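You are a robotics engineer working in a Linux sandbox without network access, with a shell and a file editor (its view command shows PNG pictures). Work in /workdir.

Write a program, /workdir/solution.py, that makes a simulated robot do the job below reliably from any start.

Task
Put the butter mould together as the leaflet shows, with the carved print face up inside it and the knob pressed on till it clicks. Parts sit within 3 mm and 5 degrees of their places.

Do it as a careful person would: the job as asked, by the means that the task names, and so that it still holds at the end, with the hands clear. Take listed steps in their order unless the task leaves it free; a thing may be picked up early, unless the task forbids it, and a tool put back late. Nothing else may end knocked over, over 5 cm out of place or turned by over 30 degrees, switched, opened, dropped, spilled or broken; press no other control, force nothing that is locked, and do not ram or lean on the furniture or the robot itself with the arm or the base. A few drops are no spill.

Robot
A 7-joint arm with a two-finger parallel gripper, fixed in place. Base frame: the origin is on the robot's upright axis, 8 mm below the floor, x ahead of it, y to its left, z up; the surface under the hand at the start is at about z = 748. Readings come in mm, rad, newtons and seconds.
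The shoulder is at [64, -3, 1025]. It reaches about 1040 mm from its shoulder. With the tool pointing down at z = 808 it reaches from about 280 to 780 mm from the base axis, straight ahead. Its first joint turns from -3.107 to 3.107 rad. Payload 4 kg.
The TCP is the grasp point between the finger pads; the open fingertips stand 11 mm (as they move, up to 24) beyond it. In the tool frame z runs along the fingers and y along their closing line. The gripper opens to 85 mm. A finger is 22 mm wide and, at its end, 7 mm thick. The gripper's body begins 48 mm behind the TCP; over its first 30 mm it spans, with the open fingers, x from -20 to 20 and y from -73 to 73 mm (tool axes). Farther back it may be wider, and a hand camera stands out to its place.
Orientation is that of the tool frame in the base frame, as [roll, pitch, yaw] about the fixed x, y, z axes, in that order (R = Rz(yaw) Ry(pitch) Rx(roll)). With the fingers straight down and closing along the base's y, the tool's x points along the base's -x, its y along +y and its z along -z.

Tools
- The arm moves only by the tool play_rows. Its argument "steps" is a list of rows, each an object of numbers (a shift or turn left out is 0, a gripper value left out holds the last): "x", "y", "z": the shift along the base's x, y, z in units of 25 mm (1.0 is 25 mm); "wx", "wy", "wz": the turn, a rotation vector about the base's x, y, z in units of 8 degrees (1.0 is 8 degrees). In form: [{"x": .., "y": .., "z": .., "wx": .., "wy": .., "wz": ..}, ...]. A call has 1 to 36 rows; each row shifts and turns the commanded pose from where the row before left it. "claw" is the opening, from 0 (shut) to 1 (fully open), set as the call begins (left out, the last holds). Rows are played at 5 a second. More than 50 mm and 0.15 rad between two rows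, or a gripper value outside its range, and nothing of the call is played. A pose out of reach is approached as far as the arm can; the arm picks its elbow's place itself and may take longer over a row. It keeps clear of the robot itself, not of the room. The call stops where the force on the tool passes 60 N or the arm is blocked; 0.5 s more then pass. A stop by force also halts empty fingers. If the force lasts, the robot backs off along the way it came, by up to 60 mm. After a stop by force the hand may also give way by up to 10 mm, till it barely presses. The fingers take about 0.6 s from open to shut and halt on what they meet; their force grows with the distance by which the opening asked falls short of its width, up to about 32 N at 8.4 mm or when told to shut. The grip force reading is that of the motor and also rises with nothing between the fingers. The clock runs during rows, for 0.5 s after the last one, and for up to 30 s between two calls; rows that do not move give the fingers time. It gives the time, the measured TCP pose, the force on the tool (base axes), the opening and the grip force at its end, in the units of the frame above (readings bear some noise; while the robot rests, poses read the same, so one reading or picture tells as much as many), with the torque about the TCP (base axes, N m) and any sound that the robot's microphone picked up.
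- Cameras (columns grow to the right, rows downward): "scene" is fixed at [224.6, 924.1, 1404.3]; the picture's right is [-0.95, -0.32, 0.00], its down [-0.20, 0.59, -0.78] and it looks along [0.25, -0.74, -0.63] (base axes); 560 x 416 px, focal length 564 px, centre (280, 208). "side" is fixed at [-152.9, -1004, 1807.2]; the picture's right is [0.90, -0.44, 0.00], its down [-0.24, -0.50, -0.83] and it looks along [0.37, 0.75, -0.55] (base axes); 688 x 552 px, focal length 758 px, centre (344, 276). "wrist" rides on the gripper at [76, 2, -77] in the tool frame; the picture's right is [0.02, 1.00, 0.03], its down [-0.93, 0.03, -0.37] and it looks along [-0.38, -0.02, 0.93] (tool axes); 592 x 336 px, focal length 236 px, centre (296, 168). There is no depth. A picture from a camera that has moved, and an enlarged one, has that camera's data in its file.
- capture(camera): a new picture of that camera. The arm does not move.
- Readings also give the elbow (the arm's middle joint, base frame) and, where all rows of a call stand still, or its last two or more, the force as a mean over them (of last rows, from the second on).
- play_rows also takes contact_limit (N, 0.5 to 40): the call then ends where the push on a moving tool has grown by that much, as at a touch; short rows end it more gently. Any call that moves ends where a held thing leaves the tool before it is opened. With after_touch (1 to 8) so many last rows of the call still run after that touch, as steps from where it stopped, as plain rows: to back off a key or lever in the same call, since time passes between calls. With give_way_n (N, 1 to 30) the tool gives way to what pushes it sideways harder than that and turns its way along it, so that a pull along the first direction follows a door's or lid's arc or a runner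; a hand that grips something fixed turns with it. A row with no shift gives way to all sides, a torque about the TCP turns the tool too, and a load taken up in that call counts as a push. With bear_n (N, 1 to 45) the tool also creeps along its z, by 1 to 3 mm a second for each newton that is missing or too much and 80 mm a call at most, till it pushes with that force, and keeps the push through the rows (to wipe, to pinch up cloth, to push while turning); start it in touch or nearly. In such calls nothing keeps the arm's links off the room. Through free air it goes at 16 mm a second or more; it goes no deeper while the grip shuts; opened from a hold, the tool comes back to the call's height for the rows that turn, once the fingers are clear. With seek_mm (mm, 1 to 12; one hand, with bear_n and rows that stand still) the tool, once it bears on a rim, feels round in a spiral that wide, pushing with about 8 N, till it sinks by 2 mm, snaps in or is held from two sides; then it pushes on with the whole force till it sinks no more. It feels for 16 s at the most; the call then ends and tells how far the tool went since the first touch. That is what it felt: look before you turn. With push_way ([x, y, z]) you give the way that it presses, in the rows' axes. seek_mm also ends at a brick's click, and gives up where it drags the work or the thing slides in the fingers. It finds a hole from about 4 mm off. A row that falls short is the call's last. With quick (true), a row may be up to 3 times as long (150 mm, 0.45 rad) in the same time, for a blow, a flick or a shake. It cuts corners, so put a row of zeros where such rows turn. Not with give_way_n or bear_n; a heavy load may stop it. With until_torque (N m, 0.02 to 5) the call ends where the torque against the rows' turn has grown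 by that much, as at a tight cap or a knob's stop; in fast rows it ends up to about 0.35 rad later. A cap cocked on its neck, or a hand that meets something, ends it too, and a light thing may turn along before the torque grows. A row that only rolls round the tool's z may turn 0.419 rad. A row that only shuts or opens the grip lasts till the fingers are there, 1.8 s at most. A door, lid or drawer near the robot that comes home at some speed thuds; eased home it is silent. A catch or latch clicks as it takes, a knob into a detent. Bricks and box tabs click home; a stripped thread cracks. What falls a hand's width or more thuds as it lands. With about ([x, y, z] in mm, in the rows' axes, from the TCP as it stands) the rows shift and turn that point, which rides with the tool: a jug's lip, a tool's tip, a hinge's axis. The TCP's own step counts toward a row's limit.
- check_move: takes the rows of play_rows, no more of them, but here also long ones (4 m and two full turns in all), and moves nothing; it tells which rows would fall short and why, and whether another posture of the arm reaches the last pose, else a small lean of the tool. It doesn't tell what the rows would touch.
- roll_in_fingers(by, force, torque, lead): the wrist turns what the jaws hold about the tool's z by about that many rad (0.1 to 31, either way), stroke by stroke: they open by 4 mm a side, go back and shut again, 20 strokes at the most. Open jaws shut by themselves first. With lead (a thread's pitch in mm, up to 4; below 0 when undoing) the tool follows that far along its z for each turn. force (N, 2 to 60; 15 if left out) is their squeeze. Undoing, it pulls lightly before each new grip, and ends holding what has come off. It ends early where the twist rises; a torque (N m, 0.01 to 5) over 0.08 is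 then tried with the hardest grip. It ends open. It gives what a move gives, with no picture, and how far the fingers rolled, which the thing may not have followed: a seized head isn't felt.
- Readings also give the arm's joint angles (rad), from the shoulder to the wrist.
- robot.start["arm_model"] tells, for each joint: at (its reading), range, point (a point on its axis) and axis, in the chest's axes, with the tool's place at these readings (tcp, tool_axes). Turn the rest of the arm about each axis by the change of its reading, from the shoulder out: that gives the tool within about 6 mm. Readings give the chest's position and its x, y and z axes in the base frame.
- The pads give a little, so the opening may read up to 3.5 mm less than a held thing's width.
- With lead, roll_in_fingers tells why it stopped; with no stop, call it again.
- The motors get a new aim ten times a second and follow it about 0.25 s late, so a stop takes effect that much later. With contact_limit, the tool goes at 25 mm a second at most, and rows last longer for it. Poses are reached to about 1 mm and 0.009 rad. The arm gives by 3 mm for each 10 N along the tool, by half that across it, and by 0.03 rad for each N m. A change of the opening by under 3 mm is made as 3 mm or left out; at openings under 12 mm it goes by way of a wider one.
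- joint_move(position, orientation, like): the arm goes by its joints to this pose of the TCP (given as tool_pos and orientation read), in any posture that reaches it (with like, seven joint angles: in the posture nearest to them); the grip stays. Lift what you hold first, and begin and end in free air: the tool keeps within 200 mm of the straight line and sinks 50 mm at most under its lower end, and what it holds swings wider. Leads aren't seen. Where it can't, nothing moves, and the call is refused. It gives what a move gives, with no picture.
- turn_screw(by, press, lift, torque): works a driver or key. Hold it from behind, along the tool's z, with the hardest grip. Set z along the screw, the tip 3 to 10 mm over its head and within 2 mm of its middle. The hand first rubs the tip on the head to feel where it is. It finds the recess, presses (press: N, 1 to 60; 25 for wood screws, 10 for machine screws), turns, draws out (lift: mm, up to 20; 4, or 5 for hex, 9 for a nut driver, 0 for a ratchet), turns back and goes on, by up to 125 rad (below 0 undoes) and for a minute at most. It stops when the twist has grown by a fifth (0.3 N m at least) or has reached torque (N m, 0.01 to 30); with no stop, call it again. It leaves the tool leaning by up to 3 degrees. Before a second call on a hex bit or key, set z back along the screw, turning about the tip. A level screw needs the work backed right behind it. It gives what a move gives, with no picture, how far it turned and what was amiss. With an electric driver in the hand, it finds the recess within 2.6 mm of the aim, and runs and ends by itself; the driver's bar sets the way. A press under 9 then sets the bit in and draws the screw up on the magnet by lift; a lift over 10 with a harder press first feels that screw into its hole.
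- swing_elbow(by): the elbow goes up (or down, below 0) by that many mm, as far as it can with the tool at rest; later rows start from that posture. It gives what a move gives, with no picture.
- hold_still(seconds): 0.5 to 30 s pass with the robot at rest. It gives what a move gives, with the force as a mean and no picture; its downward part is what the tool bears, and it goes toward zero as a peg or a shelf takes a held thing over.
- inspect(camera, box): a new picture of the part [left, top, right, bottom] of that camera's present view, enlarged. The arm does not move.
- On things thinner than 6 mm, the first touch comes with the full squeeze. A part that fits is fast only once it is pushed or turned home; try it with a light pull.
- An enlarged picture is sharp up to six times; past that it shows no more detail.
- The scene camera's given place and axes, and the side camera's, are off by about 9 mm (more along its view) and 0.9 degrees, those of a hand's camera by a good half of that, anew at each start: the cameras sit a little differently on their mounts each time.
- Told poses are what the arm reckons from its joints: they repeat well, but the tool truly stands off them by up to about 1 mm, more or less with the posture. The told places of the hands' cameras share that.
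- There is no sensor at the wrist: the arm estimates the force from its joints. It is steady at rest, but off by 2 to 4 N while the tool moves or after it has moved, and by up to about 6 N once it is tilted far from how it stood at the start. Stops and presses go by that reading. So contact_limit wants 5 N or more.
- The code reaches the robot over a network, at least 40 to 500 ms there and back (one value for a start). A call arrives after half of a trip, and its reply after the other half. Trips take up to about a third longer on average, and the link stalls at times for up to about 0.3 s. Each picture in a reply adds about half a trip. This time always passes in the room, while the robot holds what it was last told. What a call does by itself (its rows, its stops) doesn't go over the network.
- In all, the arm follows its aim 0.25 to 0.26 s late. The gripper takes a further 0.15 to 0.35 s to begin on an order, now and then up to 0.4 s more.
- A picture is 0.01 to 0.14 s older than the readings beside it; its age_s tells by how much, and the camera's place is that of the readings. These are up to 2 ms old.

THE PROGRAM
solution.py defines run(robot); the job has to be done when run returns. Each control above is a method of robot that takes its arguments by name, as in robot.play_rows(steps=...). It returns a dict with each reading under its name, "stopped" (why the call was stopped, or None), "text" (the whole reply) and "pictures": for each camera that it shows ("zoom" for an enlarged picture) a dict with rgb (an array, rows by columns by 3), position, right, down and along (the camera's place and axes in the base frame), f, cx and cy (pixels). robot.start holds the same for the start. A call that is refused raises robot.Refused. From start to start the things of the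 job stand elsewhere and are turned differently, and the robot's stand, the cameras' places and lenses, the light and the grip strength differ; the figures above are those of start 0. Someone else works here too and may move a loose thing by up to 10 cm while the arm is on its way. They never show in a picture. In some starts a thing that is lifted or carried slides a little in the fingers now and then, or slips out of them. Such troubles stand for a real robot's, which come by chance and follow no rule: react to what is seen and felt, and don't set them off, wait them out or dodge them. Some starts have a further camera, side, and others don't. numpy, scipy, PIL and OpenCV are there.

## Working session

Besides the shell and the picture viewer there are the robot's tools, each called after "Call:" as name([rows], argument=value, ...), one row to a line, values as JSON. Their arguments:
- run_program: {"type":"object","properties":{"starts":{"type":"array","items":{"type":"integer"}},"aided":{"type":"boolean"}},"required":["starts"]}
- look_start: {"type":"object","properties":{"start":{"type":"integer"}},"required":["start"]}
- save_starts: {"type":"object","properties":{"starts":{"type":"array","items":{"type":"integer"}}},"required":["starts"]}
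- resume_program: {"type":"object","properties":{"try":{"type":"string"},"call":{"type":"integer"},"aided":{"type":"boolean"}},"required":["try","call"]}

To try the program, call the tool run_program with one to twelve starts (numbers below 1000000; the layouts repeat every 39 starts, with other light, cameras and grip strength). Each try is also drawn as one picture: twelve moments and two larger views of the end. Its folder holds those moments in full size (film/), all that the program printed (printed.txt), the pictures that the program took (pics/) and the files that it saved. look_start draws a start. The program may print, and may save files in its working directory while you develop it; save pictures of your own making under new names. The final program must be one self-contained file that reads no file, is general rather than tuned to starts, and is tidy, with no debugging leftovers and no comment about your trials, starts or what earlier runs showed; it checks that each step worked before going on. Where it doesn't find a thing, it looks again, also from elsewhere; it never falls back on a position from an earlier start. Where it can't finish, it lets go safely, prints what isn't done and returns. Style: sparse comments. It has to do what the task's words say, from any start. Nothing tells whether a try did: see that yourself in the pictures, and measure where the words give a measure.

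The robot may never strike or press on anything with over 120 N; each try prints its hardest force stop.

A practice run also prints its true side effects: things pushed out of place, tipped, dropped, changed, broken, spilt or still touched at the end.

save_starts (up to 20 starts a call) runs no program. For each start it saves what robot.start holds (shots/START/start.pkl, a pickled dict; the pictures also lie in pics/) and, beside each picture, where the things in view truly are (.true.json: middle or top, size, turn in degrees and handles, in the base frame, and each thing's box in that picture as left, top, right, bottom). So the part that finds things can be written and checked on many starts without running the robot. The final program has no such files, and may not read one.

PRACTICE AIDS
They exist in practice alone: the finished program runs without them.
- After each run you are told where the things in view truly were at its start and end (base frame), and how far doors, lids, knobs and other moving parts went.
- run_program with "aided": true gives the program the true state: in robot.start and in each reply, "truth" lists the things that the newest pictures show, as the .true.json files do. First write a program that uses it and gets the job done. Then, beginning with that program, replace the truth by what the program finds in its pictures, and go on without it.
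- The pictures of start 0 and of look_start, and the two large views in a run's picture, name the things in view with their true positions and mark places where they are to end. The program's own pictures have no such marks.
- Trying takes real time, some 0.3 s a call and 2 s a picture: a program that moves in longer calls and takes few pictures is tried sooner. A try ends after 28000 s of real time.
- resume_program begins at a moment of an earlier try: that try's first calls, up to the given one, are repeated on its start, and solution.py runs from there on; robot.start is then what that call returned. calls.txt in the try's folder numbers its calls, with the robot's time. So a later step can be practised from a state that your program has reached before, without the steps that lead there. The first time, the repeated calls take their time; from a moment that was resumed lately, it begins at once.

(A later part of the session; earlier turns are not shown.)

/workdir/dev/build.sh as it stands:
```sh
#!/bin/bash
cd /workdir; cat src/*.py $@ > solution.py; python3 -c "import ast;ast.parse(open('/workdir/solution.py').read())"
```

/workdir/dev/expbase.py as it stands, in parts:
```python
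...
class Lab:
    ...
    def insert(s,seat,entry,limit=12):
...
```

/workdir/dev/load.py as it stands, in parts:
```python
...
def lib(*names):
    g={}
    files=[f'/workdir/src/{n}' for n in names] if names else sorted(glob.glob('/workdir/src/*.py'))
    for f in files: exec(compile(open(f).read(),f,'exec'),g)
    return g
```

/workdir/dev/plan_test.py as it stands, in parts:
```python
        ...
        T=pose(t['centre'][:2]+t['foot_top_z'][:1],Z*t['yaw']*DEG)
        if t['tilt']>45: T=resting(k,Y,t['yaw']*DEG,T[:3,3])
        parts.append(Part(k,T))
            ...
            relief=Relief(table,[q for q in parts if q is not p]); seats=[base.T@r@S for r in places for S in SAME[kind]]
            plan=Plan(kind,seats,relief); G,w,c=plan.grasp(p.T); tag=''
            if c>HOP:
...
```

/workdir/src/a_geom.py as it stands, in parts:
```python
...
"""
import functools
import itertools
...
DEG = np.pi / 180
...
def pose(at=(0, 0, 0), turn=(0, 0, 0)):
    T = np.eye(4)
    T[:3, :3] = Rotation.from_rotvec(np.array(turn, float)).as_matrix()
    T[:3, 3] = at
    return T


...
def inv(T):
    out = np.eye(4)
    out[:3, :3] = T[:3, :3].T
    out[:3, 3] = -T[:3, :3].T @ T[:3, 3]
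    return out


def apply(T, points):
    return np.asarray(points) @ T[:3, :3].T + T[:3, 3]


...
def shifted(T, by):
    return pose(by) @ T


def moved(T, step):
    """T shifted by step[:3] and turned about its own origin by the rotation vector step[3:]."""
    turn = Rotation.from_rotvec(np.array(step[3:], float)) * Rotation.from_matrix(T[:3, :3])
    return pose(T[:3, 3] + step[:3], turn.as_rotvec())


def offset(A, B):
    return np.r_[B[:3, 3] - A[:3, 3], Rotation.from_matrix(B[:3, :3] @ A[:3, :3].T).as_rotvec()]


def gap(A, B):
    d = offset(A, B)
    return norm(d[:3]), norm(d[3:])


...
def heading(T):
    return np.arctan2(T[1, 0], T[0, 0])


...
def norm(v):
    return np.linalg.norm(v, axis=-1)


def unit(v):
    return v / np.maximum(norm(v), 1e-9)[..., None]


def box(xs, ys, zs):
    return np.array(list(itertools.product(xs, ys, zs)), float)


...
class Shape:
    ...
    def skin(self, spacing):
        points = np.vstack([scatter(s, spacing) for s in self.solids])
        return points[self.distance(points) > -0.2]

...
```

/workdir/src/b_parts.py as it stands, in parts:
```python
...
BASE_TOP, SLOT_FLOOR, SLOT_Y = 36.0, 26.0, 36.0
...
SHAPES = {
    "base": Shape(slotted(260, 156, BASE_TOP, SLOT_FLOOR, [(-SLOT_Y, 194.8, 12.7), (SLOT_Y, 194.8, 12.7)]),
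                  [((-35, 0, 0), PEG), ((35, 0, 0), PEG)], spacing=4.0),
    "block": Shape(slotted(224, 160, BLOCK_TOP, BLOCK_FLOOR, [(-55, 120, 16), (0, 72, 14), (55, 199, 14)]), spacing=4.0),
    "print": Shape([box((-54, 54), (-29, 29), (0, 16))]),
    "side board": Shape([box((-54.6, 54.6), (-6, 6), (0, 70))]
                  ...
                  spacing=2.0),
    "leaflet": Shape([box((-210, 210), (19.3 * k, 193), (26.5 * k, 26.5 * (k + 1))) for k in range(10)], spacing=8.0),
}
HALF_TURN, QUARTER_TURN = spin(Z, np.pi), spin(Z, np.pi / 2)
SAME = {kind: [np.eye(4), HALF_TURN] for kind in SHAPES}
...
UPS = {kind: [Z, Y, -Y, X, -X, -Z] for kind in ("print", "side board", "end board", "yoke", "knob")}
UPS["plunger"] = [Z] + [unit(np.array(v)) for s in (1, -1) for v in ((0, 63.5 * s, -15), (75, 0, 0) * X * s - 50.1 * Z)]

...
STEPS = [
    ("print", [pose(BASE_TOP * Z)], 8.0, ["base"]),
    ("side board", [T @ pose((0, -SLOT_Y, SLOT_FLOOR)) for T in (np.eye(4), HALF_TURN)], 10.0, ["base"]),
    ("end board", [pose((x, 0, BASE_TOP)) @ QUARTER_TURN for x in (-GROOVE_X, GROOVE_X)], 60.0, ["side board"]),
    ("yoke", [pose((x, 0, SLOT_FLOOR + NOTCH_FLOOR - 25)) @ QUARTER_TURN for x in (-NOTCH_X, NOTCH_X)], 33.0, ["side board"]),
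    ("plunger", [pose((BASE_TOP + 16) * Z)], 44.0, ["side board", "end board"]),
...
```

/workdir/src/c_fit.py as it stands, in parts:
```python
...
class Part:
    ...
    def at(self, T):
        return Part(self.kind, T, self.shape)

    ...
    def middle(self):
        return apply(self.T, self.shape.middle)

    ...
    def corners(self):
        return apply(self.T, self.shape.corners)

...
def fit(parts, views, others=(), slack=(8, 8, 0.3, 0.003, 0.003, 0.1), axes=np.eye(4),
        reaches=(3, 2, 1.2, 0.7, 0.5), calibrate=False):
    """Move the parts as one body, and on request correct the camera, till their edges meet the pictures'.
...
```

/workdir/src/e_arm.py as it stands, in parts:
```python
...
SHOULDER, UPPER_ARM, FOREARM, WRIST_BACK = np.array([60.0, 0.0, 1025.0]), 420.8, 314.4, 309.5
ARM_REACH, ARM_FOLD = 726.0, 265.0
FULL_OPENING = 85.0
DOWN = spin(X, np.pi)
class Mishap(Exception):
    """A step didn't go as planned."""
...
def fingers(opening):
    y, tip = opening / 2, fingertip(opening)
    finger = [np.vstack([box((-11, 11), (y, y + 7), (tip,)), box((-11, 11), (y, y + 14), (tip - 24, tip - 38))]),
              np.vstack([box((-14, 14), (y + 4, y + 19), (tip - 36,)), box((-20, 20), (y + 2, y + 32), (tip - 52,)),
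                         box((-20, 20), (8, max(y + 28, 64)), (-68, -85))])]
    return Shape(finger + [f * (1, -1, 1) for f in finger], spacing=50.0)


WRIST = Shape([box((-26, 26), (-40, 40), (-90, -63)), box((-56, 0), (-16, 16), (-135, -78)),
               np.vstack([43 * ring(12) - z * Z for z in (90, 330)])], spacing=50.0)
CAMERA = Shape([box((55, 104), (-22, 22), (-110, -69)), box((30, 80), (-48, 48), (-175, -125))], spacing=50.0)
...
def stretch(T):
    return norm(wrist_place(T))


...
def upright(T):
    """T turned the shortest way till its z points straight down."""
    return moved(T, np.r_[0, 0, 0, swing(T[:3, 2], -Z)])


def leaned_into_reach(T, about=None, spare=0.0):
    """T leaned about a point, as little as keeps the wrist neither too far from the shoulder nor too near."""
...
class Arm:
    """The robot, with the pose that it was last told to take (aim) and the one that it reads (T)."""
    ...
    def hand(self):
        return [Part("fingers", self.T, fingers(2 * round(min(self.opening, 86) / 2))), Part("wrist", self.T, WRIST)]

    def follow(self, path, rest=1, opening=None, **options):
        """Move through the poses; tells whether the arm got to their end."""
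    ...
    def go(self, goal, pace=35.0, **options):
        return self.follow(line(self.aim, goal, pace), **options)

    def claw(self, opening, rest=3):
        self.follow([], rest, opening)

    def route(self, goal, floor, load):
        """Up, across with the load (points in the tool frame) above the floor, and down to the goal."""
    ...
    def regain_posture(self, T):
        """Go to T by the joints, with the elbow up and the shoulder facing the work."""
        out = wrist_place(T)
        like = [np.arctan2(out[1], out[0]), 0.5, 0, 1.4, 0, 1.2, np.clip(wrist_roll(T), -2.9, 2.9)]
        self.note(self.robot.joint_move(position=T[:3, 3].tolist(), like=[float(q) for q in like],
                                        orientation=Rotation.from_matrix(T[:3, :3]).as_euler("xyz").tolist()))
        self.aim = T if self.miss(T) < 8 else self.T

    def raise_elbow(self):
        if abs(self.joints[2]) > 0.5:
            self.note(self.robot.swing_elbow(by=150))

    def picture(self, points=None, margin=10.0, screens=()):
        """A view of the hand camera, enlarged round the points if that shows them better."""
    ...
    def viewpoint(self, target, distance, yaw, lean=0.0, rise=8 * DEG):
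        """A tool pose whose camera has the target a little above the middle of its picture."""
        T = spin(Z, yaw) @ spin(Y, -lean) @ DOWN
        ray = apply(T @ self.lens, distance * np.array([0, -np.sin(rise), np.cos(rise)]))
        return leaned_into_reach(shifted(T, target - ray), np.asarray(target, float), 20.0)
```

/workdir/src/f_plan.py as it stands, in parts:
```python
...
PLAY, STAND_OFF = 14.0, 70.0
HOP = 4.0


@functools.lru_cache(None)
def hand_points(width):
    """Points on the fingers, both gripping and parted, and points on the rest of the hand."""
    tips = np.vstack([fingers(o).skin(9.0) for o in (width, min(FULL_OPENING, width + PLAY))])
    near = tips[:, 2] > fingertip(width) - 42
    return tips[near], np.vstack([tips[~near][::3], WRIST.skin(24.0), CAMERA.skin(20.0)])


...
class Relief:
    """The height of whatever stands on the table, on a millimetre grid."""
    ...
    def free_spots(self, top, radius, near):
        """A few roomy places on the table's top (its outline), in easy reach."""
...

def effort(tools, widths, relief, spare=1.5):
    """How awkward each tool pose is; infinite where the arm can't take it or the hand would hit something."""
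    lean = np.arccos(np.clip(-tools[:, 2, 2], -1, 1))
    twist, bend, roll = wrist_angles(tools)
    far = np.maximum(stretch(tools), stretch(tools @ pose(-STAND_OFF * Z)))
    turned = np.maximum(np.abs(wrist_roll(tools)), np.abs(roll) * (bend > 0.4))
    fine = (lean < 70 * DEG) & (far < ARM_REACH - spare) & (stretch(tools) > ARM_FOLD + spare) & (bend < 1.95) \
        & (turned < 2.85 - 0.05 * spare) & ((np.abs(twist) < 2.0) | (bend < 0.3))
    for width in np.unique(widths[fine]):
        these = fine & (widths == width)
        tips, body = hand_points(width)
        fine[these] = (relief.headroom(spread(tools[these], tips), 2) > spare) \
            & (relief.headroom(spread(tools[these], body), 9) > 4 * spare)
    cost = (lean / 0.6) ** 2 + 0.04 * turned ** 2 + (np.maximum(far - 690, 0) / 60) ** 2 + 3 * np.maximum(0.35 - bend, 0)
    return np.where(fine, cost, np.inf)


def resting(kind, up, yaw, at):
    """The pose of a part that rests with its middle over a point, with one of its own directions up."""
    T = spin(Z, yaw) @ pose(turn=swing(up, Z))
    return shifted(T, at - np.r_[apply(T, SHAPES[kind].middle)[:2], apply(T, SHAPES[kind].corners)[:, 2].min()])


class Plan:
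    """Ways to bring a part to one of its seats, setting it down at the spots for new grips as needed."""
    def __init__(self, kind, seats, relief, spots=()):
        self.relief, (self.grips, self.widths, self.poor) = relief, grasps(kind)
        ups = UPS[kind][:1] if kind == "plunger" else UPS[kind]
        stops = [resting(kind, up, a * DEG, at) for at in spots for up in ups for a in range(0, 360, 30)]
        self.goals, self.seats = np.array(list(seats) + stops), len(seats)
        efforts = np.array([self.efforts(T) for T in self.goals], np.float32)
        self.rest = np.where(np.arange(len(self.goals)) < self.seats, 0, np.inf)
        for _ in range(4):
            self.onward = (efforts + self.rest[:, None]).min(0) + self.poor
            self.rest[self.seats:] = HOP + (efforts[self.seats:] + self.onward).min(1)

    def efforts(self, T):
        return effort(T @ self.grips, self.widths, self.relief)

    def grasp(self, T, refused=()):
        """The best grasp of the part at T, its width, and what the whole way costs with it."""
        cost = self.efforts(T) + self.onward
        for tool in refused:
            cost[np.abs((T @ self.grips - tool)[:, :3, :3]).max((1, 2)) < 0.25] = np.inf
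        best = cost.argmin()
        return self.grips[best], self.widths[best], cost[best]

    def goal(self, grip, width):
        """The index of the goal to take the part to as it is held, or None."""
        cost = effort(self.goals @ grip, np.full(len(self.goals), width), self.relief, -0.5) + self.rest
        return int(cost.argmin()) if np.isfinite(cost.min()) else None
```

View /tmp/m.png

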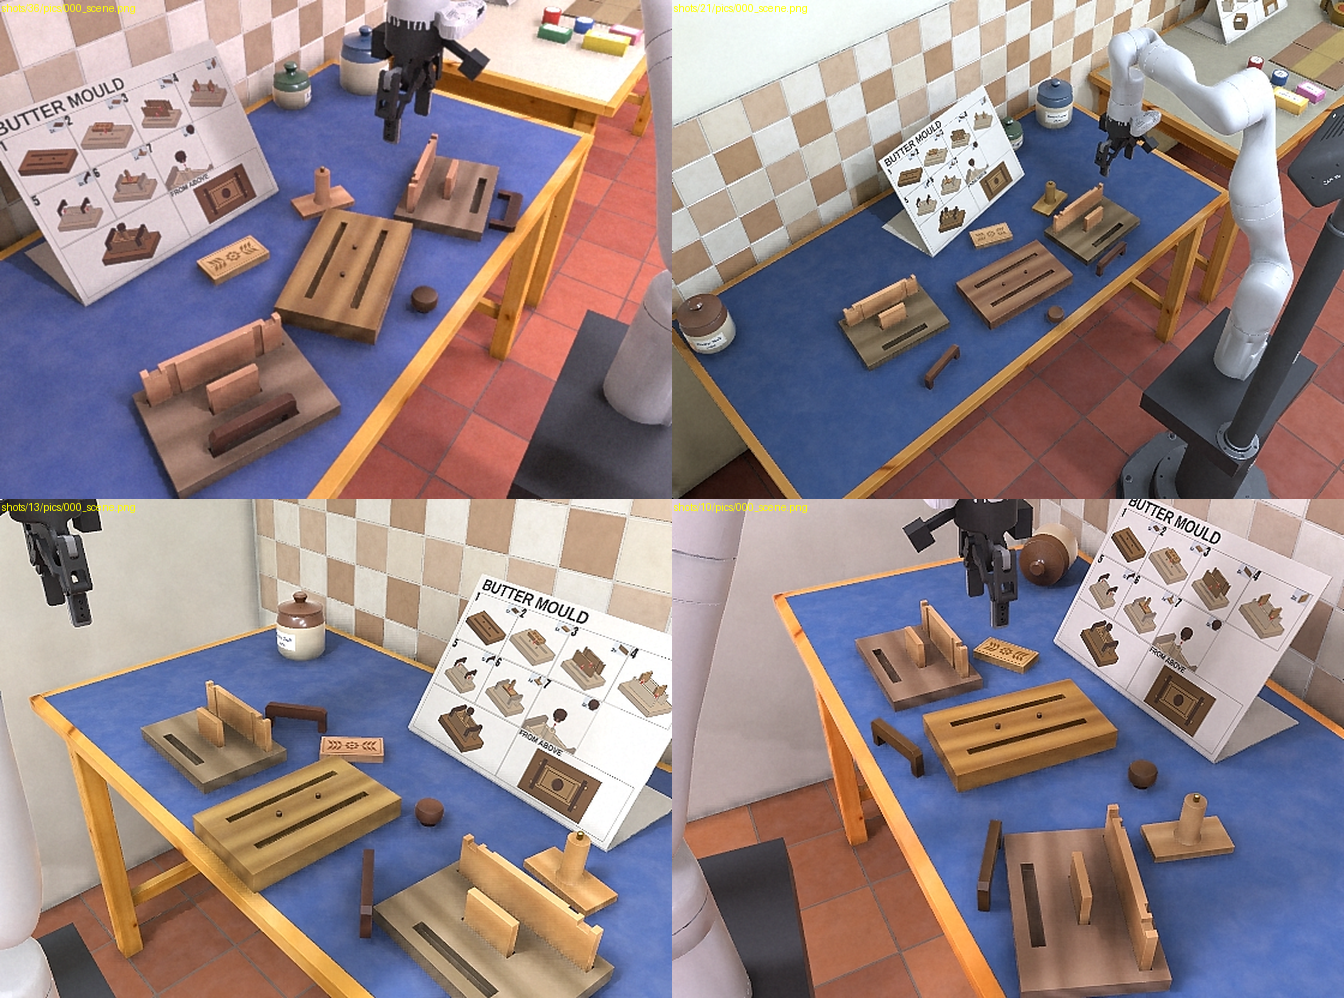

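```bash
cd /workdir && python3 - <<'E'
p='src/b_parts.py'; s=open(p).read()
s=s.replace("(19.3 * k, 193)","(13.4 * k, 193)")
s=s.replace("((0, 63.5 * s, -15), (75, 0, 0) * X * s - 50.1 * Z)","((0, 63.5 * s, 15), (75 * s, 0, 50.1))")
open(p,'w').write(s)
p='src/e_arm.py'; s=open(p).read()
s=s.replace("726.0, 265.0","731.0, 262.0")
open(p,'w').write(s)
p='src/f_plan.py'; s=open(p).read()
s=s.replace('''def hand_points(width):
    """Points on the fingers, both gripping and parted, and points on the rest of the hand."""
    tips = np.vstack([fingers(o).skin(9.0) for o in (width, min(FULL_OPENING, width + PLAY))])''','''def hand_points(width, play=PLAY):
    """Points on the fingers, both gripping and parted, and points on the rest of the hand."""
    tips = np.vstack([fingers(o).skin(9.0) for o in (width, min(FULL_OPENING, width + play))])''')
s=s.replace("def effort(tools, widths, relief, spare=1.5):","def effort(tools, widths, relief, spare=1.5, play=PLAY):")
s=s.replace("stretch(tools @ pose(-STAND_OFF * Z))","stretch(shifted(tools, 25 * Z))")
s=s.replace("tips, body = hand_points(width)\n","tips, body = hand_points(width, play)\n")
a=s.index("    def efforts(self, T):"); b=s.index("    def goal(self")
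s=s[:a]+'''    def grasp(self, part, refused=()):
        """The best way to take the part. One at the end of the arm's reach is tipped towards the robot."""
        foot = np.r_[part.middle[:2], part.corners[:, 2].min()]
        ways = []
        for tip in (0, 3.5, 7) if norm((foot - SHOULDER)[:2]) > 680 else (0,):
            tools = pose(foot, unit(np.cross(foot - SHOULDER, Z)) * tip * DEG) @ pose(-foot) @ part.T @ self.grips
            play = PLAY + 2 * np.ptp(part.corners[:, 2]) * tip * DEG
            cost = effort(tools, self.widths, self.relief, play=round(play)) + self.onward + 0.25 * tip
            for tool in refused:
                cost[np.abs(tools - tool)[:, :3, :3].max((1, 2)) < 0.2] = np.inf
            i = cost.argmin()
            ways.append(Grasp(cost[i], inv(part.T) @ tools[i], self.grips[i], self.widths[i], self.widths[i] + play))
        return min(ways, key=lambda way: way.cost)

'''+s[b:]
s=s.replace("np.array([self.efforts(T) for T in self.goals], np.float32)","np.array([effort(T @ self.grips, self.widths, relief) for T in self.goals], np.float32)")
s=s.replace('''HOP = 4.0
''','''HOP = 4.0

# tool: where the hand goes, in the part's frame; square: the same once the part lies flat against the pads.
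Grasp = collections.namedtuple("Grasp", "cost tool square width opening")
''')
open(p,'w').write(s)
p='src/a_geom.py'; s=open(p).read()
s=s.replace("import functools","import collections\nimport functools")
open(p,'w').write(s)
p='dev/plan_test.py'; s=open(p).read()
s=s.replace("G,w,c=plan.grasp(p.T)","c,Gt,G,w,o=plan.grasp(p)").replace("T=p.T@G\n","T=p.T@Gt; tag+='t%d'%round(np.degrees(gap(G,Gt)[1])) if gap(G,Gt)[1]>.01 else ''\n").replace("resting(k,Y,","resting(k,-Y,")
open(p,'w').write(s)
E
python3 dev/plan_test.py 0 1 10 12 13 14 16 17 18 21 32 36
python3 - <<'E'
import sys; sys.path.insert(0,'/workdir/dev')
from load import *; g=lib('a_geom.py','b_parts.py','c_fit.py','e_arm.py','f_plan.py'); globals().update(g)
np.set_printoptions(precision=1,suppress=True,linewidth=200)
for up in UPS['plunger']:
    T=resting('plunger',up,0,np.zeros(3)); c=SHAPES['plunger'].corners; z=apply(T,c)[:,2]; print(up,c[z<1].tolist())
E
```

```text
print 3276 0.3 [202, 666]
side board 1882 1.1 [206, 681]
end board 3730 0.3 [206, 681]
yoke 1030 0.3 [212, 678]
plunger 3620 0.6 [206, 670]
knob 5244 0.3 [198, 665]
0 pr 1.1 L7 | si 0.4 L0 | si 0.8 L7 | en 0.3 L0 | en 0.3 L0 | yo 0.5 L0 | yo 0.5 L0 | pl 0.8 L7 | kn 0.8 L7 2s
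1 pr 1.4 L15 | si 0.4 L0 | si 0.5 L0 | en 0.2 L0 | en 0.3 L0 | yo 0.5 L0 | yo 0.5 L0 | pl 1.0 L7 | kn 0.8 L7 1s
10 prt7 2.9 L10 | si 0.4 L7 | si 0.4 L0 | en 0.3 L0 | en 0.3 L0 | yo 0.6 L0 | yo 0.6 L0 | pl 0.8 L7 | kn 0.8 L7 1s
12 prt7 3.0 L11 | si 0.5 L7 | si 0.4 L0 | en 0.3 L0 | en 0.4 L0 | yo 0.5 L0 | yo 0.6 L0 | pl 1.0 L7 | kn 0.8 L7 1s
13 pr 0.5 L0 | si 0.3 L0 | si 0.4 L0 | en 0.3 L0 | en 0.3 L0 | yo 0.5 L0 | yot3 1.9 L3 | pl 0.8 L7 | kn 0.8 L7 1s
14 pr 0.5 L0 | si 0.4 L0 | si 1.8 L22 | en 0.2 L0 | en 0.8 L15 | yo 0.5 L0 | yo 0.5 L0 | pl 0.9 L7 | kn 0.8 L7 1s
16 pr 0.8 L7 | si 0.4 L0 | si 1.5 L22 | en 0.3 L0 | en 0.9 L15 | yo 0.6 L0 | yo 0.5 L0 | pl 0.9 L7 | kn 0.8 L7 1s
17 pr 0.6 L0 | si 0.4 L0 | si 0.5 L0 | en 0.2 L0 | en 0.3 L0 | yo*H 13.8 L37 | yo 0.5 L0 | pl 0.8 L7 | kn 0.8 L7 2s
18 pr 0.5 L0 | sit7 3.0 L17 | si 0.4 L0 | en 0.7 L0 | en 0.3 L0 | yo 0.5 L0 | yo 0.5 L0 | pl 1.0 L7 | kn 0.8 L7 1s
21 pr 0.7 L0 | si 0.4 L0 | si*t3 4.3 L40 | en 0.3 L0 | ent3 2.5 L25 | yo 0.6 L0 | yo 0.5 L0 | pl 1.0 L7 | kn 0.8 L7 3s
32 pr 1.9 L15 | si 0.4 L0 | si 0.6 L7 | en 0.3 L0 | en 0.3 L0 | yo 0.5 L0 | yo 0.5 L0 | pl 0.8 L7 | kn 0.8 L7 1s
36 pr 0.5 L0 | si 0.4 L0 | si 0.4 L0 | en 0.2 L0 | en 0.2 L0 | yo*H 13.7 L30 | yo 0.5 L0 | pl 0.8 L7 | kn 0.9 L7 2s
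[0. 0. 1.] [[-54.0, -29.0, 0.0], [-54.0, 29.0, 0.0], [54.0, -29.0, 0.0], [54.0, 29.0, 0.0]]
[0.  1.  0.2] [[-54.0, -29.0, 0.0], [54.0, -29.0, 0.0]]
[0.8 0.  0.6] [[-54.0, -29.0, 0.0], [-54.0, 29.0, 0.0]]
[ 0.  -1.   0.2] [[-54.0, 29.0, 0.0], [54.0, 29.0, 0.0]]
[-0.8  0.   0.6] [[54.0, -29.0, 0.0], [54.0, 29.0, 0.0]]
```

```bash
cd /workdir && python3 - <<'E'
p='src/b_parts.py'; s=open(p).read()
s=s.replace("((0, 63.5 * s, 15), (75 * s, 0, 50.1))","((0, 63.5 * s, -15), (63.5 * s, 0, -40))")
open(p,'w').write(s)
p='src/f_plan.py'; s=open(p).read()
s=s.replace('''    """Points on the fingers, both gripping and parted, and points on the rest of the hand."""''','''    """Points on the fingers, gripping and parted, and points on the rest of the hand and on its way in."""''')
s=s.replace('''    return tips[near], np.vstack([tips[~near][::3], WRIST.skin(24.0), CAMERA.skin(20.0)])''','''    standing_off = np.vstack([fingers(FULL_OPENING).skin(22.0), CAMERA.corners]) - STAND_OFF * Z
    return tips[near], np.vstack([tips[~near][::3], WRIST.skin(26.0), CAMERA.skin(22.0), standing_off])''')
open(p,'w').write(s)
p='src/c_fit.py'; s=open(p).read()
s+='''

def best_fit(parts, views, others, slack, axes=np.eye(4), guesses=(), rounds=4, **options):
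    """Fit from the present pose, from the guesses, and from poses round the best so far; keep the best."""
    links = [inv(parts[0].T) @ p.T for p in parts]
    rest = [o for o in others if o not in parts]

    def trial(T):
        copies = [p.at(T @ link) for p, link in zip(parts, links)]
        fit(copies, views, rest, slack, axes, **options)
        return copies

    best, starts = trial(parts[0].T), list(guesses)
    strides = [np.r_[axes[:3, :3] @ s[:3], axes[:3, :3] @ s[3:]] for s in np.diag(slack)[np.array(slack) > (1, 1, 1, 0.02, 0.02, 0.02)]]
    for _ in range(rounds):
        middle = pose(best[0].middle)
        starts += [moved(middle, k * s) @ inv(middle) @ best[0].T for s in strides for k in (-2, -1, 1, 2)]
        rival = max(map(trial, starts), key=lambda copies: copies[0].score, default=best)
        if rival[0].score < best[0].score + 0.02:
            break
        best, starts = rival, []
    for part, copy in zip(parts, best):
        part.T, part.score = copy.T, copy.score
'''
open(p,'w').write(s)
E
cat > src/g_job.py <<'E'


# ---------------------------------------------------------------- the job

SEEN = 0.5
TRIES = 14


def check(fine, complaint):
    if not fine:
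        raise Mishap(complaint)


class Job:
    def __init__(self, robot):
        self.arm = Arm(robot)
        self.base, self.top = None, None
        self.placed, self.loose = [], []
        self.held, self.grip, self.width = None, None, None
        self.refused = []

    @property
    def table(self):
        return self.base.T[2, 3]

    @property
    def mould(self):
        return [self.base] + self.placed

    @property
    def scene(self):
        return self.mould + self.loose

    # moving and looking

    def travel(self, goal, **options):
        arm = self.arm
        load = [fingers(o).corners for o in (0, FULL_OPENING)] + [WRIST.corners, CAMERA.corners]
        load += [apply(self.grip, self.held.shape.corners)] if self.held else []
        tops = [p.corners[:, 2].max() for p in self.scene if p and p.kind != "leaflet"]
        floor = max(tops + [self.table + 85 if self.base else 850]) + 25
        there = arm.follow(arm.route(goal, floor, np.vstack(load)), **options)
        dbg("travel", there, goal)
        check(there, "the arm didn't get where it was sent")
        arm.raise_elbow()

    def look(self, points=None, margin=10.0):
        return self.arm.picture(points, margin, [self.held.at(self.arm.T @ self.grip)] if self.held else [])

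    def overview(self, yaw=0.0):
        views = []
        for x, y in sorted(STATIONS, key=lambda s: 0) if self.arm.T[1, 3] < 150 else STATIONS[::-1]:
            target = np.array([x, y, self.table if self.base else 740.0])
            self.travel(self.arm.viewpoint(target, 390, yaw, 20 * DEG, 2 * DEG), opening=None if self.held else 0, rest=2)
            views.append(self.look())
        return views

    def calibrate(self):
        """Measure the base and the hand camera's true place together, from all round."""
        centre, views = apply(self.base.T, BASE_TOP * Z), []
        bearing = np.arctan2(*(centre - SHOULDER)[1::-1])
        for yaw, lean, distance in ((-125, 20, 230), (-60, -10, 230), (0, 25, 200), (60, -10, 230), (125, 20, 230)):
            self.travel(self.arm.viewpoint(centre, distance, bearing + yaw * DEG, lean * DEG), rest=2)
            views.append(self.look(self.base.corners))
        self.arm.fix = fit([self.base], views, slack=(10, 10, 10, 0.0005, 0.0005, 0.1), calibrate=True,
                           reaches=(10, 10, 8, 8, 6, 4, 3, 2, 1.2, 0.7, 0.5))
        dbg("cal", offset(np.eye(4), self.arm.fix), self.base.score)
        return views

    def settle(self, goal, grip=np.eye(4)):
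        """Small corrections till the tool, or what it holds, reads as being straight above the goal."""
        arm = self.arm
        for _ in range(5):
            now = arm.T @ grip
            d = offset(now, goal) * (1, 1, 0, 1, 1, 1)
            d[3:] *= np.abs(d[3:]) > 0.005
            if norm(d[:3]) < 0.3 and norm(d[3:]) < 0.007:
                break
            check(arm.follow([moved(now, 0.5 * d) @ inv(now) @ arm.aim]), "the arm was stopped")
        dbg("settled", offset(goal, arm.T @ grip))

    # taking

    def pick(self, part, grasp):
        """Take the part; False if a close look shows that the grasp has to be planned anew."""
        arm = self.arm
        self.travel(leaned_into_reach(part.T @ grasp.tool @ pose(-STAND_OFF * Z)), opening=FULL_OPENING, rest=2)
        expected = part.T
        turned = [part.T @ HALF_TURN] if part.kind == "side board" else []
        best_fit([part], [self.look(part.corners, 15)], self.scene, (3, 3, 1, 0.01, 0.01, 0.04), guesses=turned)
        dbg("look", part.kind, offset(expected, part.T), part.score, "lean", gap(upright(arm.T), arm.T)[1] / DEG, grasp.cost)
        check(part.score > SEEN, f"the {part.kind} isn't where it was")
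        if np.dot(gap(expected, part.T), (1, 50)) > 8:
            return False
        tool = part.T @ grasp.tool
        self.refused.append(tool)
        arm.claw(grasp.opening)
        there = any(arm.go(tool, 10.0, contact_limit=12) for _ in range(2))
        dbg("down", there, tool)
        check(there, f"the fingers met something on the way to the {part.kind}")
        self.settle(tool)
        arm.claw(0, 4)
        dbg("shut", True, tool)
        check(abs(arm.opening - grasp.width) < 4.5, f"the fingers missed the {part.kind}")
        self.held, self.grip, self.width = part, inv(arm.T) @ part.T, grasp.width
        self.loose.remove(part)
        self.refused.clear()
        arm.go(leaned_into_reach(shifted(arm.aim, 30 * Z)), 10.0)
        self.measure_grip([inv(grasp.square)])
        return True

    def measure_grip(self, guesses=()):
        arm, part = self.arm, self.held
        check(abs(arm.opening - self.width) < 4.5, f"the {part.kind} slipped out")
        part.T = arm.T @ self.grip
        roll = 0.06 if part.kind == "plunger" else 0.01
        best_fit([part], [arm.picture(part.corners, 10)], [], (3, 1, 3, 0.015, 0.06, roll), arm.T,
                 [arm.T @ grip for grip in guesses], reaches=(2, 1.5, 1, 0.7, 0.5, 0.4))
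        dbg("inhand", offset(self.grip, inv(arm.T) @ part.T), part.score)
        check(part.score > SEEN - 0.1, f"the {part.kind} doesn't lie in the fingers as expected")
        self.grip = inv(arm.T) @ part.T

    # putting

    def lower(self, goal, force):
        """Lower the held part towards the goal till it bears on something; how far above the goal it stays."""
        arm = self.arm
        height = (arm.T @ self.grip)[2, 3] - goal[2, 3]
        for _ in range(6):
            arm.go(shifted(arm.aim, (goal[2, 3] - 3 - (arm.aim @ self.grip)[2, 3]) * Z), 4.0, contact_limit=force)
            dbg("lower", True, goal @ inv(self.grip))
            check(abs(arm.opening - self.width) < 4.5, f"the {self.held.kind} slipped out")
            height, before = (arm.T @ self.grip)[2, 3] - goal[2, 3], height
            if height < 1.0 or before - height < 0.7:
                break
        return height

    def release(self):
        arm, part = self.arm, self.held
        part.T = arm.T @ self.grip
        arm.claw(self.width + 9, 4)
        self.held = None
        self.loose.append(part)
        arm.go(leaned_into_reach(arm.aim @ pose(-STAND_OFF * Z)), 15.0)
        arm.claw(FULL_OPENING)

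    def set_down(self, goal):
        part = self.held
        self.travel(leaned_into_reach(shifted(goal, 30 * Z) @ inv(self.grip)))
        self.measure_grip()
        self.arm.go(shifted(goal, 6 * Z) @ inv(self.grip), 10.0)
        self.settle(goal, self.grip)
        check(self.lower(goal, 7) < 4, f"something lies where the {part.kind} was to be set down")
        self.release()
        part.T = shifted(part.T, (goal[2, 3] - part.T[2, 3]) * Z)

    def locate_mould(self, guides):
        """The base's pose as the parts that guide the next one show it."""
        mates = [p for p in self.mould if p.kind in guides]
        view, before = self.look(np.vstack([p.corners for p in mates])), self.base.T
        best_fit(self.mould, [view], self.scene, (3, 3, 0.7, 0.002, 0.002, 0.025), rounds=1)
        copies = [p.at(p.T) for p in mates]
        fit(copies, [view], [p for p in self.scene if p not in mates], (2, 2, 0.7, 0.002, 0.002, 0.015),
            reaches=(2, 1.5, 1, 0.7, 0.5, 0.4))
        dbg("mould", offset(before, self.base.T), np.array([p.score for p in self.mould]), offset(mates[0].T, copies[0].T), np.array([p.score for p in copies]))
        check(self.base.score > SEEN - 0.1, "the mould isn't where it was")
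        return copies[0].T @ inv(mates[0].T) @ self.base.T

    def insert(self, place, depth, guides):
        """Put the held part into its place on the base and let it go there."""
        arm, part = self.arm, self.held
        self.travel(leaned_into_reach(shifted(self.base.T @ place, (depth + 30) * Z) @ inv(self.grip)), rest=2)
        for _ in range(4):
            self.measure_grip()
            seat = self.locate_mould(guides) @ place
            arm.go(shifted(seat, (depth + 3.5) * Z) @ inv(self.grip), 12.0)
            self.settle(seat, self.grip)
            height = self.lower(seat, 12)
            if part.kind == "knob" and height < depth - 2:
                height = self.press(seat)
            if height < 1.8:
                return self.release()
            arm.go(shifted(arm.aim, (depth + 30 - height) * Z), 10.0, rest=2)
        raise Mishap(f"the {part.kind} doesn't go into its place")

    def press(self, seat):
        arm = self.arm
        arm.follow([], 15, bear_n=45, push_way=[0, 0, -1])
        dbg("press", True, seat @ inv(self.grip))
        return (arm.T @ self.grip)[2, 3] - seat[2, 3]

    def confirm(self, part, place):
        """Count the part as placed if a picture shows it there."""
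        view = self.look(np.vstack([part.corners, apply(self.base.T @ place, part.shape.corners)]), 30)
        fit(self.mould, [view], self.scene, (3, 3, 0.7, 0.002, 0.002, 0.025))
        part.T = self.base.T @ place
        best_fit([part], [view], self.mould, (1, 1, 3, 0.02, 0.02, 0.015), reaches=(2, 1.5, 1, 0.7, 0.5))
        off, askew = gap(self.base.T @ place, part.T)
        dbg("placed", part.kind, offset(place, inv(self.base.T) @ part.T), part.score)
        check(part.score > SEEN - 0.15, f"the {part.kind} can't be seen in its place")
        if off < 2.5 and askew < 4 * DEG:
            part.T = self.base.T @ place
            self.loose.remove(part)
            self.placed.append(part)

    # the steps

    def plan(self, part, places, roomy):
        relief = Relief(self.table, [p for p in self.scene if p is not part])
        spots = relief.free_spots(self.top, part.shape.radius, part.middle) if roomy else ()
        return Plan(part.kind, [self.base.T @ place for place in places], relief, spots)

    def advance(self, kind, places, depth, guides):
        """One stage of bringing a part of this kind to a free place: take it, set it down or put it in."""
        taken = [p.middle for p in self.placed if p.kind == kind]
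        places = [place @ same for place in places for same in SAME[kind]
                  if all(norm(apply(self.base.T @ place, SHAPES[kind].middle) - m) > 10 for m in taken)]
        if not self.held:
            parts = [p for p in self.loose if p.kind == kind]
            check(parts, f"no {kind} is to be seen")
            for roomy in (False, True):
                grasp, part = min(((self.plan(p, places, roomy).grasp(p, self.refused), p) for p in parts),
                                  key=lambda way: way[0].cost)
                if grasp.cost < HOP + 1:
                    break
            check(np.isfinite(grasp.cost), f"there is no way to take the {kind}")
            if not self.pick(part, grasp):
                return
        part = self.held
        for roomy in (False, True):
            plan = self.plan(part, places, roomy)
            goal, cost = plan.goal(inv(self.grip), self.width)
            if cost < HOP + 1:
                break
        check(np.isfinite(cost), f"the {kind} can't be put anywhere as it is held")
        if goal < len(places):
            self.insert(places[goal], depth, guides)
            self.confirm(part, places[goal])
        else:
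            self.set_down(plan.goals[goal])

    def run(self):
        self.arm.regain_posture(pose((480, 100, 1000)) @ DOWN)
        self.survey()
        for kind, places, depth, guides in STEPS:
            for _ in range(TRIES):
                try:
                    self.advance(kind, places, depth, guides)
                except Mishap as mishap:
                    dbg("MISHAP", str(mishap))
                    self.recover()
                if sum(p.kind == kind for p in self.placed) == len(places):
                    break
            else:
                raise Mishap(f"the {kind} couldn't be put in")


STATIONS = [(400, -150), (620, -150), (620, 150), (600, 450), (400, 450), (400, 150)]
E
python3 - <<'E'
p='/workdir/src/f_plan.py'; s=open(p).read()
s=s.replace('''        """The index of the goal to take the part to as it is held, or None."""''','''        """The index of the best goal for the part as it is held, and the cost of the way from there."""''')
s=s.replace("return int(cost.argmin()) if np.isfinite(cost.min()) else None","return int(cost.argmin()), cost.min()")
open(p,'w').write(s)
E
cat > dev/dbg.py <<'E'

np.set_printoptions(precision=3,suppress=True,linewidth=220)
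def dbg(tag,*a):
    arm=JOB.arm; r=[x for x in REC.log if isinstance(x[2],dict) and 'tool_pos' in x[2]][-1][2]
    head='#%d %.0fs %s'%(len(REC.log),r['time_s'],tag)
    if len(a)==2 and isinstance(a[1],np.ndarray) and a[1].shape==(4,4):
        extra=[(k[:90],str(v)[:90]) for k,v in r.items() if k not in('stopped','text','time_s','tool_pos','orientation','wrist_force','wrist_torque','opening','grip_force','joint angles','elbow',"joints allow a turn about the tool's z of",'chest position','chest axes','pictures','truth','mean force') and 'by as much as was asked' not in str(v)]
        if tag=='travel' and a[0] and not extra: return
        d=offset(a[1],arm.T)
        print(head,'' if a[0] else 'FAIL',d[:3].round(1),d[3:],'STOP' if r['stopped'] else '','F',r['wrist_force'],'op',r['opening'],extra or '',r['joint angles'] if not a[0] else '')
    else: print(head,*[round(x,2) if isinstance(x,float) else x for x in a])
NAMES={'mould base':'base','carved print':'print','dark yoke':'yoke','butter plunger':'plunger','plunger knob':'knob','draining block':'block','side board':'side board','end board':'end board'}
E
cat > dev/stage_a.py <<'E'

def true_parts(things):
    out={}
    for t in things:
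        if t['name'] in NAMES:
            p=Part(NAMES[t['name']],pose(t['centre'][:2]+t['foot_top_z'][:1],Z*t['yaw']*DEG)); p.tilt=t['tilt']
            if t['tilt']>45 and p.kind=='yoke': p.T=resting('yoke',-Y,t['yaw']*DEG,p.T[:3,3])
            out[(p.kind,tuple(t['centre']))]=p
    return list(out.values())
class Aided(Job):
    def truth_since(self,n):
        return true_parts([t for _,_,r in REC.log[n:] if isinstance(r,dict) and r['pictures'] for t in r['truth']])
    def survey(self):
        n=len(REC.log); self.overview(); parts=self.truth_since(n)
        self.base=[p for p in parts if p.kind=='base'][0]; self.loose=[p for p in parts if p.kind!='base']
        self.top=box((330,800),(-380,620),(self.table,))
        self.calibrate()
    def recover(self):
        arm=self.arm
        if self.held and abs(arm.opening-self.width)>4.5: self.held=None
        arm.go(leaned_into_reach(shifted(arm.aim,40*Z)),15)
        n=len(REC.log); self.overview(); parts=self.truth_since(n)
        old=self.scene
        for p in parts:
            if all(q.kind!=p.kind or norm(q.middle-p.middle)>6 for q in old): print('   changed',p.kind,p.middle.round(),p.tilt,round(heading(p.T)/DEG))
        self.fails=getattr(self,'fails',0)+1
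        if self.fails>2 or any(p.tilt>8 and p.kind!='yoke' and not(self.held and p.kind==self.held.kind) for p in parts): raise SystemExit
        self.loose=[p for p in parts if p.kind!='base' and p.middle[2]<self.table+200 and all(q.kind!=p.kind or norm(q.middle-p.middle)>8 for q in self.placed)]
def run(robot):
    globals()['JOB']=job=Aided(robot)
    try: job.run(); print('DONE')
    except (SystemExit,Mishap) as e: print('GAVE UP',e)
E
dev/build.sh dev/dbg.py dev/stage_a.py dev/wrap.py && python3 dev/plan_test.py 4 36
```

```text
print 3276 0.3 [202, 804]
side board 1878 1.2 [206, 819]
end board 3730 0.2 [206, 819]
yoke 1030 0.3 [212, 816]
plunger 3624 0.7 [206, 808]
knob 5244 0.3 [198, 803]Traceback (most recent call last):
  File "/workdir/dev/plan_test.py", line 25, in <module>
    out.append('%s%s %.1f L%d'%(kind[:2],tag+('H' if i is None or i>=plan.seats else ''),c,np.degrees(np.arccos(min(1,-T[2,2])))))
                                                                  ^^^^^^^^^^^^^
TypeError: '>=' not supported between instances of 'tuple' and 'int'
```

Call:
run_program(starts=[4], aided=true)

```text
start 4: the program ran to its end; ended at 603 s after 342 calls; force stops 0; side effects: none; picture: runs/015_start4/film.png
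truly, at the start (base frame, mm): mould base middle [487.0, 158.0, 763.0], turned -85.0 degrees; carved print middle [667.0, 250.0, 749.0], turned -124.0 degrees; side board middle [479.0, 472.0, 785.0], turned 87.0 degrees; end board middle [424.0, 475.0, 780.0], turned -91.0 degrees; dark yoke middle [674.0, 428.0, 765.0], turned -107.0 degrees; side board middle [502.0, -122.0, 785.0], turned -87.0 degrees; end board middle [447.0, -125.0, 780.0], turned 93.0 degrees; dark yoke middle [626.0, -150.0, 765.0], turned -30.0 degrees; butter plunger middle [681.0, 39.0, 785.0], turned -59.0 degrees; plunger knob middle [350.0, 166.0, 757.0], turned -104.0 degrees; draining block middle [447.0, -125.0, 752.0], turned -87.0 degrees
truly, at the end (base frame, mm): mould base middle [487.0, 158.0, 763.0], turned -85.0 degrees; carved print middle [487.0, 158.0, 785.0], turned -85.0 degrees; side board middle [523.0, 161.0, 802.0], turned 95.0 degrees; end board middle [493.0, 97.0, 807.0], turned -175.0 degrees; dark yoke middle [480.0, 239.0, 829.0], turned -175.0 degrees; side board middle [451.0, 155.0, 802.0], turned -85.0 degrees; end board middle [482.0, 219.0, 807.0], turned -175.0 degrees; dark yoke middle [494.0, 78.0, 829.0], turned 5.0 degrees; butter plunger middle [488.0, 160.0, 837.0], turned -85.0 degrees; plunger knob middle [488.0, 160.0, 885.0], turned -147.0 degrees; draining block middle [447.0, -125.0, 752.0], turned -87.0 degrees; draining block middle [424.0, 475.0, 752.0], turned -93.0 degrees; leaflet middle [848.0, 237.0, 874.0], turned -87.0 degrees
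 inhand [-1.781  0.022  1.666  0.    -0.033 -0.   ] 0.7
#276 487s inhand [-1.859 -0.065 -0.784  0.    -0.046 -0.001] 0.68
#277 487s mould [ 0.14  -0.241 -0.558  0.     0.    -0.   ] [0.886 0.325 0.92  0.894 0.589 0.6   0.876] [-0.072  0.644 -0.069  0.     0.     0.   ] [0.961 0.932]
#283 496s settled [ 0.402  0.281 37.335 -0.003  0.002  0.002]
#284 499s lower  [0.7 0.5 5.3] [ 0.002 -0.016 -0.003] STOP F [-2.7, -1.7, 1.4] op 14.0  
#285 501s lower  [ 1.3  0.2 -1.8] [ 0.    -0.017 -0.002]  F [-3.3, -2.9, 2.0] op 14.0  
#289 507s placed yoke [-0.201  0.167  0.894 -0.004 -0.003 -0.001] 0.91
#291 513s look plunger [-1.151 -0.271 -0.855  0.004 -0.007 -0.007] 0.92 lean 6.71 0.77
#293 519s down  [ 0.9  2.  -0.1] [ 0.008 -0.011 -0.   ]  F [-0.8, -0.1, 1.3] op 42.4  
#298 525s settled [ 0.096  0.391  0.075  0.001 -0.004 -0.   ]
#299 527s shut  [0.1 0.3 0.2] [ 0.001 -0.004 -0.   ]  F [-0.7, -0.1, 1.1] op 28.1  
#301 529s inhand [-0.014 -0.552 -0.319  0.     0.011 -0.001] 0.88
#303 534s inhand [-0.234  0.05  -0.45   0.001 -0.008  0.002] 0.81
#304 534s mould [ 0.117  0.315  0.962 -0.    -0.     0.   ] [0.79  0.444 0.753 0.545 0.355 0.585 0.848 0.789] [ 0.303 -0.09  -0.524  0.    -0.     0.   ] [0.78  0.6   0.344 0.543]
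#309 542s settled [ 0.139 -0.031 47.469  0.003  0.006  0.001]
#310 546s lower  [-0.2  0.5 -0.1] [ 0.003  0.002 -0.   ]  F [-2.1, -0.4, 4.3] op 28.1  
#314 552s placed plunger [-0.468 -0.126 -1.604  0.007  0.001 -0.002] 0.89
#316 558s look knob [ 0.432  0.458 -0.679  0.002  0.001 -0.   ] 0.78 lean 6.7 0.83
#318 564s down  [ 0.8  2.2 -0.3] [ 0.012 -0.005  0.001]  F [-1.3, -0.8, -0.3] op 56.0  
#323 570s settled [ 0.019  0.491 -0.215 -0.001 -0.005 -0.002]
#324 572s shut  [ 0.   0.5 -0.2] [-0.001 -0.005 -0.002]  F [0.8, -0.8, -1.0] op 42.0  
#326 574s inhand [ 0.964  0.014 -0.647 -0.002  0.028  0.   ] 0.78
#328 579s inhand [-0.681 -0.227 -0.129 -0.    -0.02   0.   ] 0.77
#329 579s mould [-0.124 -0.141 -0.11  -0.001  0.001 -0.006] [0.849 0.185 0.862 0.897 0.679 0.679 0.914 0.768 0.564] [ 1.168  0.748 -0.049  0.001  0.     0.001] [0.824]
#335 589s settled [-0.352 -0.23  14.247  0.004 -0.001 -0.002]
#336 591s lower  [0.2 0.1 1.4] [ 0.006 -0.003 -0.002]  F [-3.6, -1.4, 11.0] op 42.0  
#337 592s lower  [0.3 0.1 1.4] [ 0.006 -0.003 -0.002]  F [-3.3, -1.5, 11.0] op 42.0  
#338 596s press  [  3.    2.  -40.9] [ 0.009 -0.02  -0.001]  F [-7.5, -3.3, 42.5] op 48.0 [('heard', 'snap')] 
#342 602s placed knob [-0.109 -0.225 -0.804  0.001 -0.002 -0.   ] 0.78
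DONE
cpu 23 s
```

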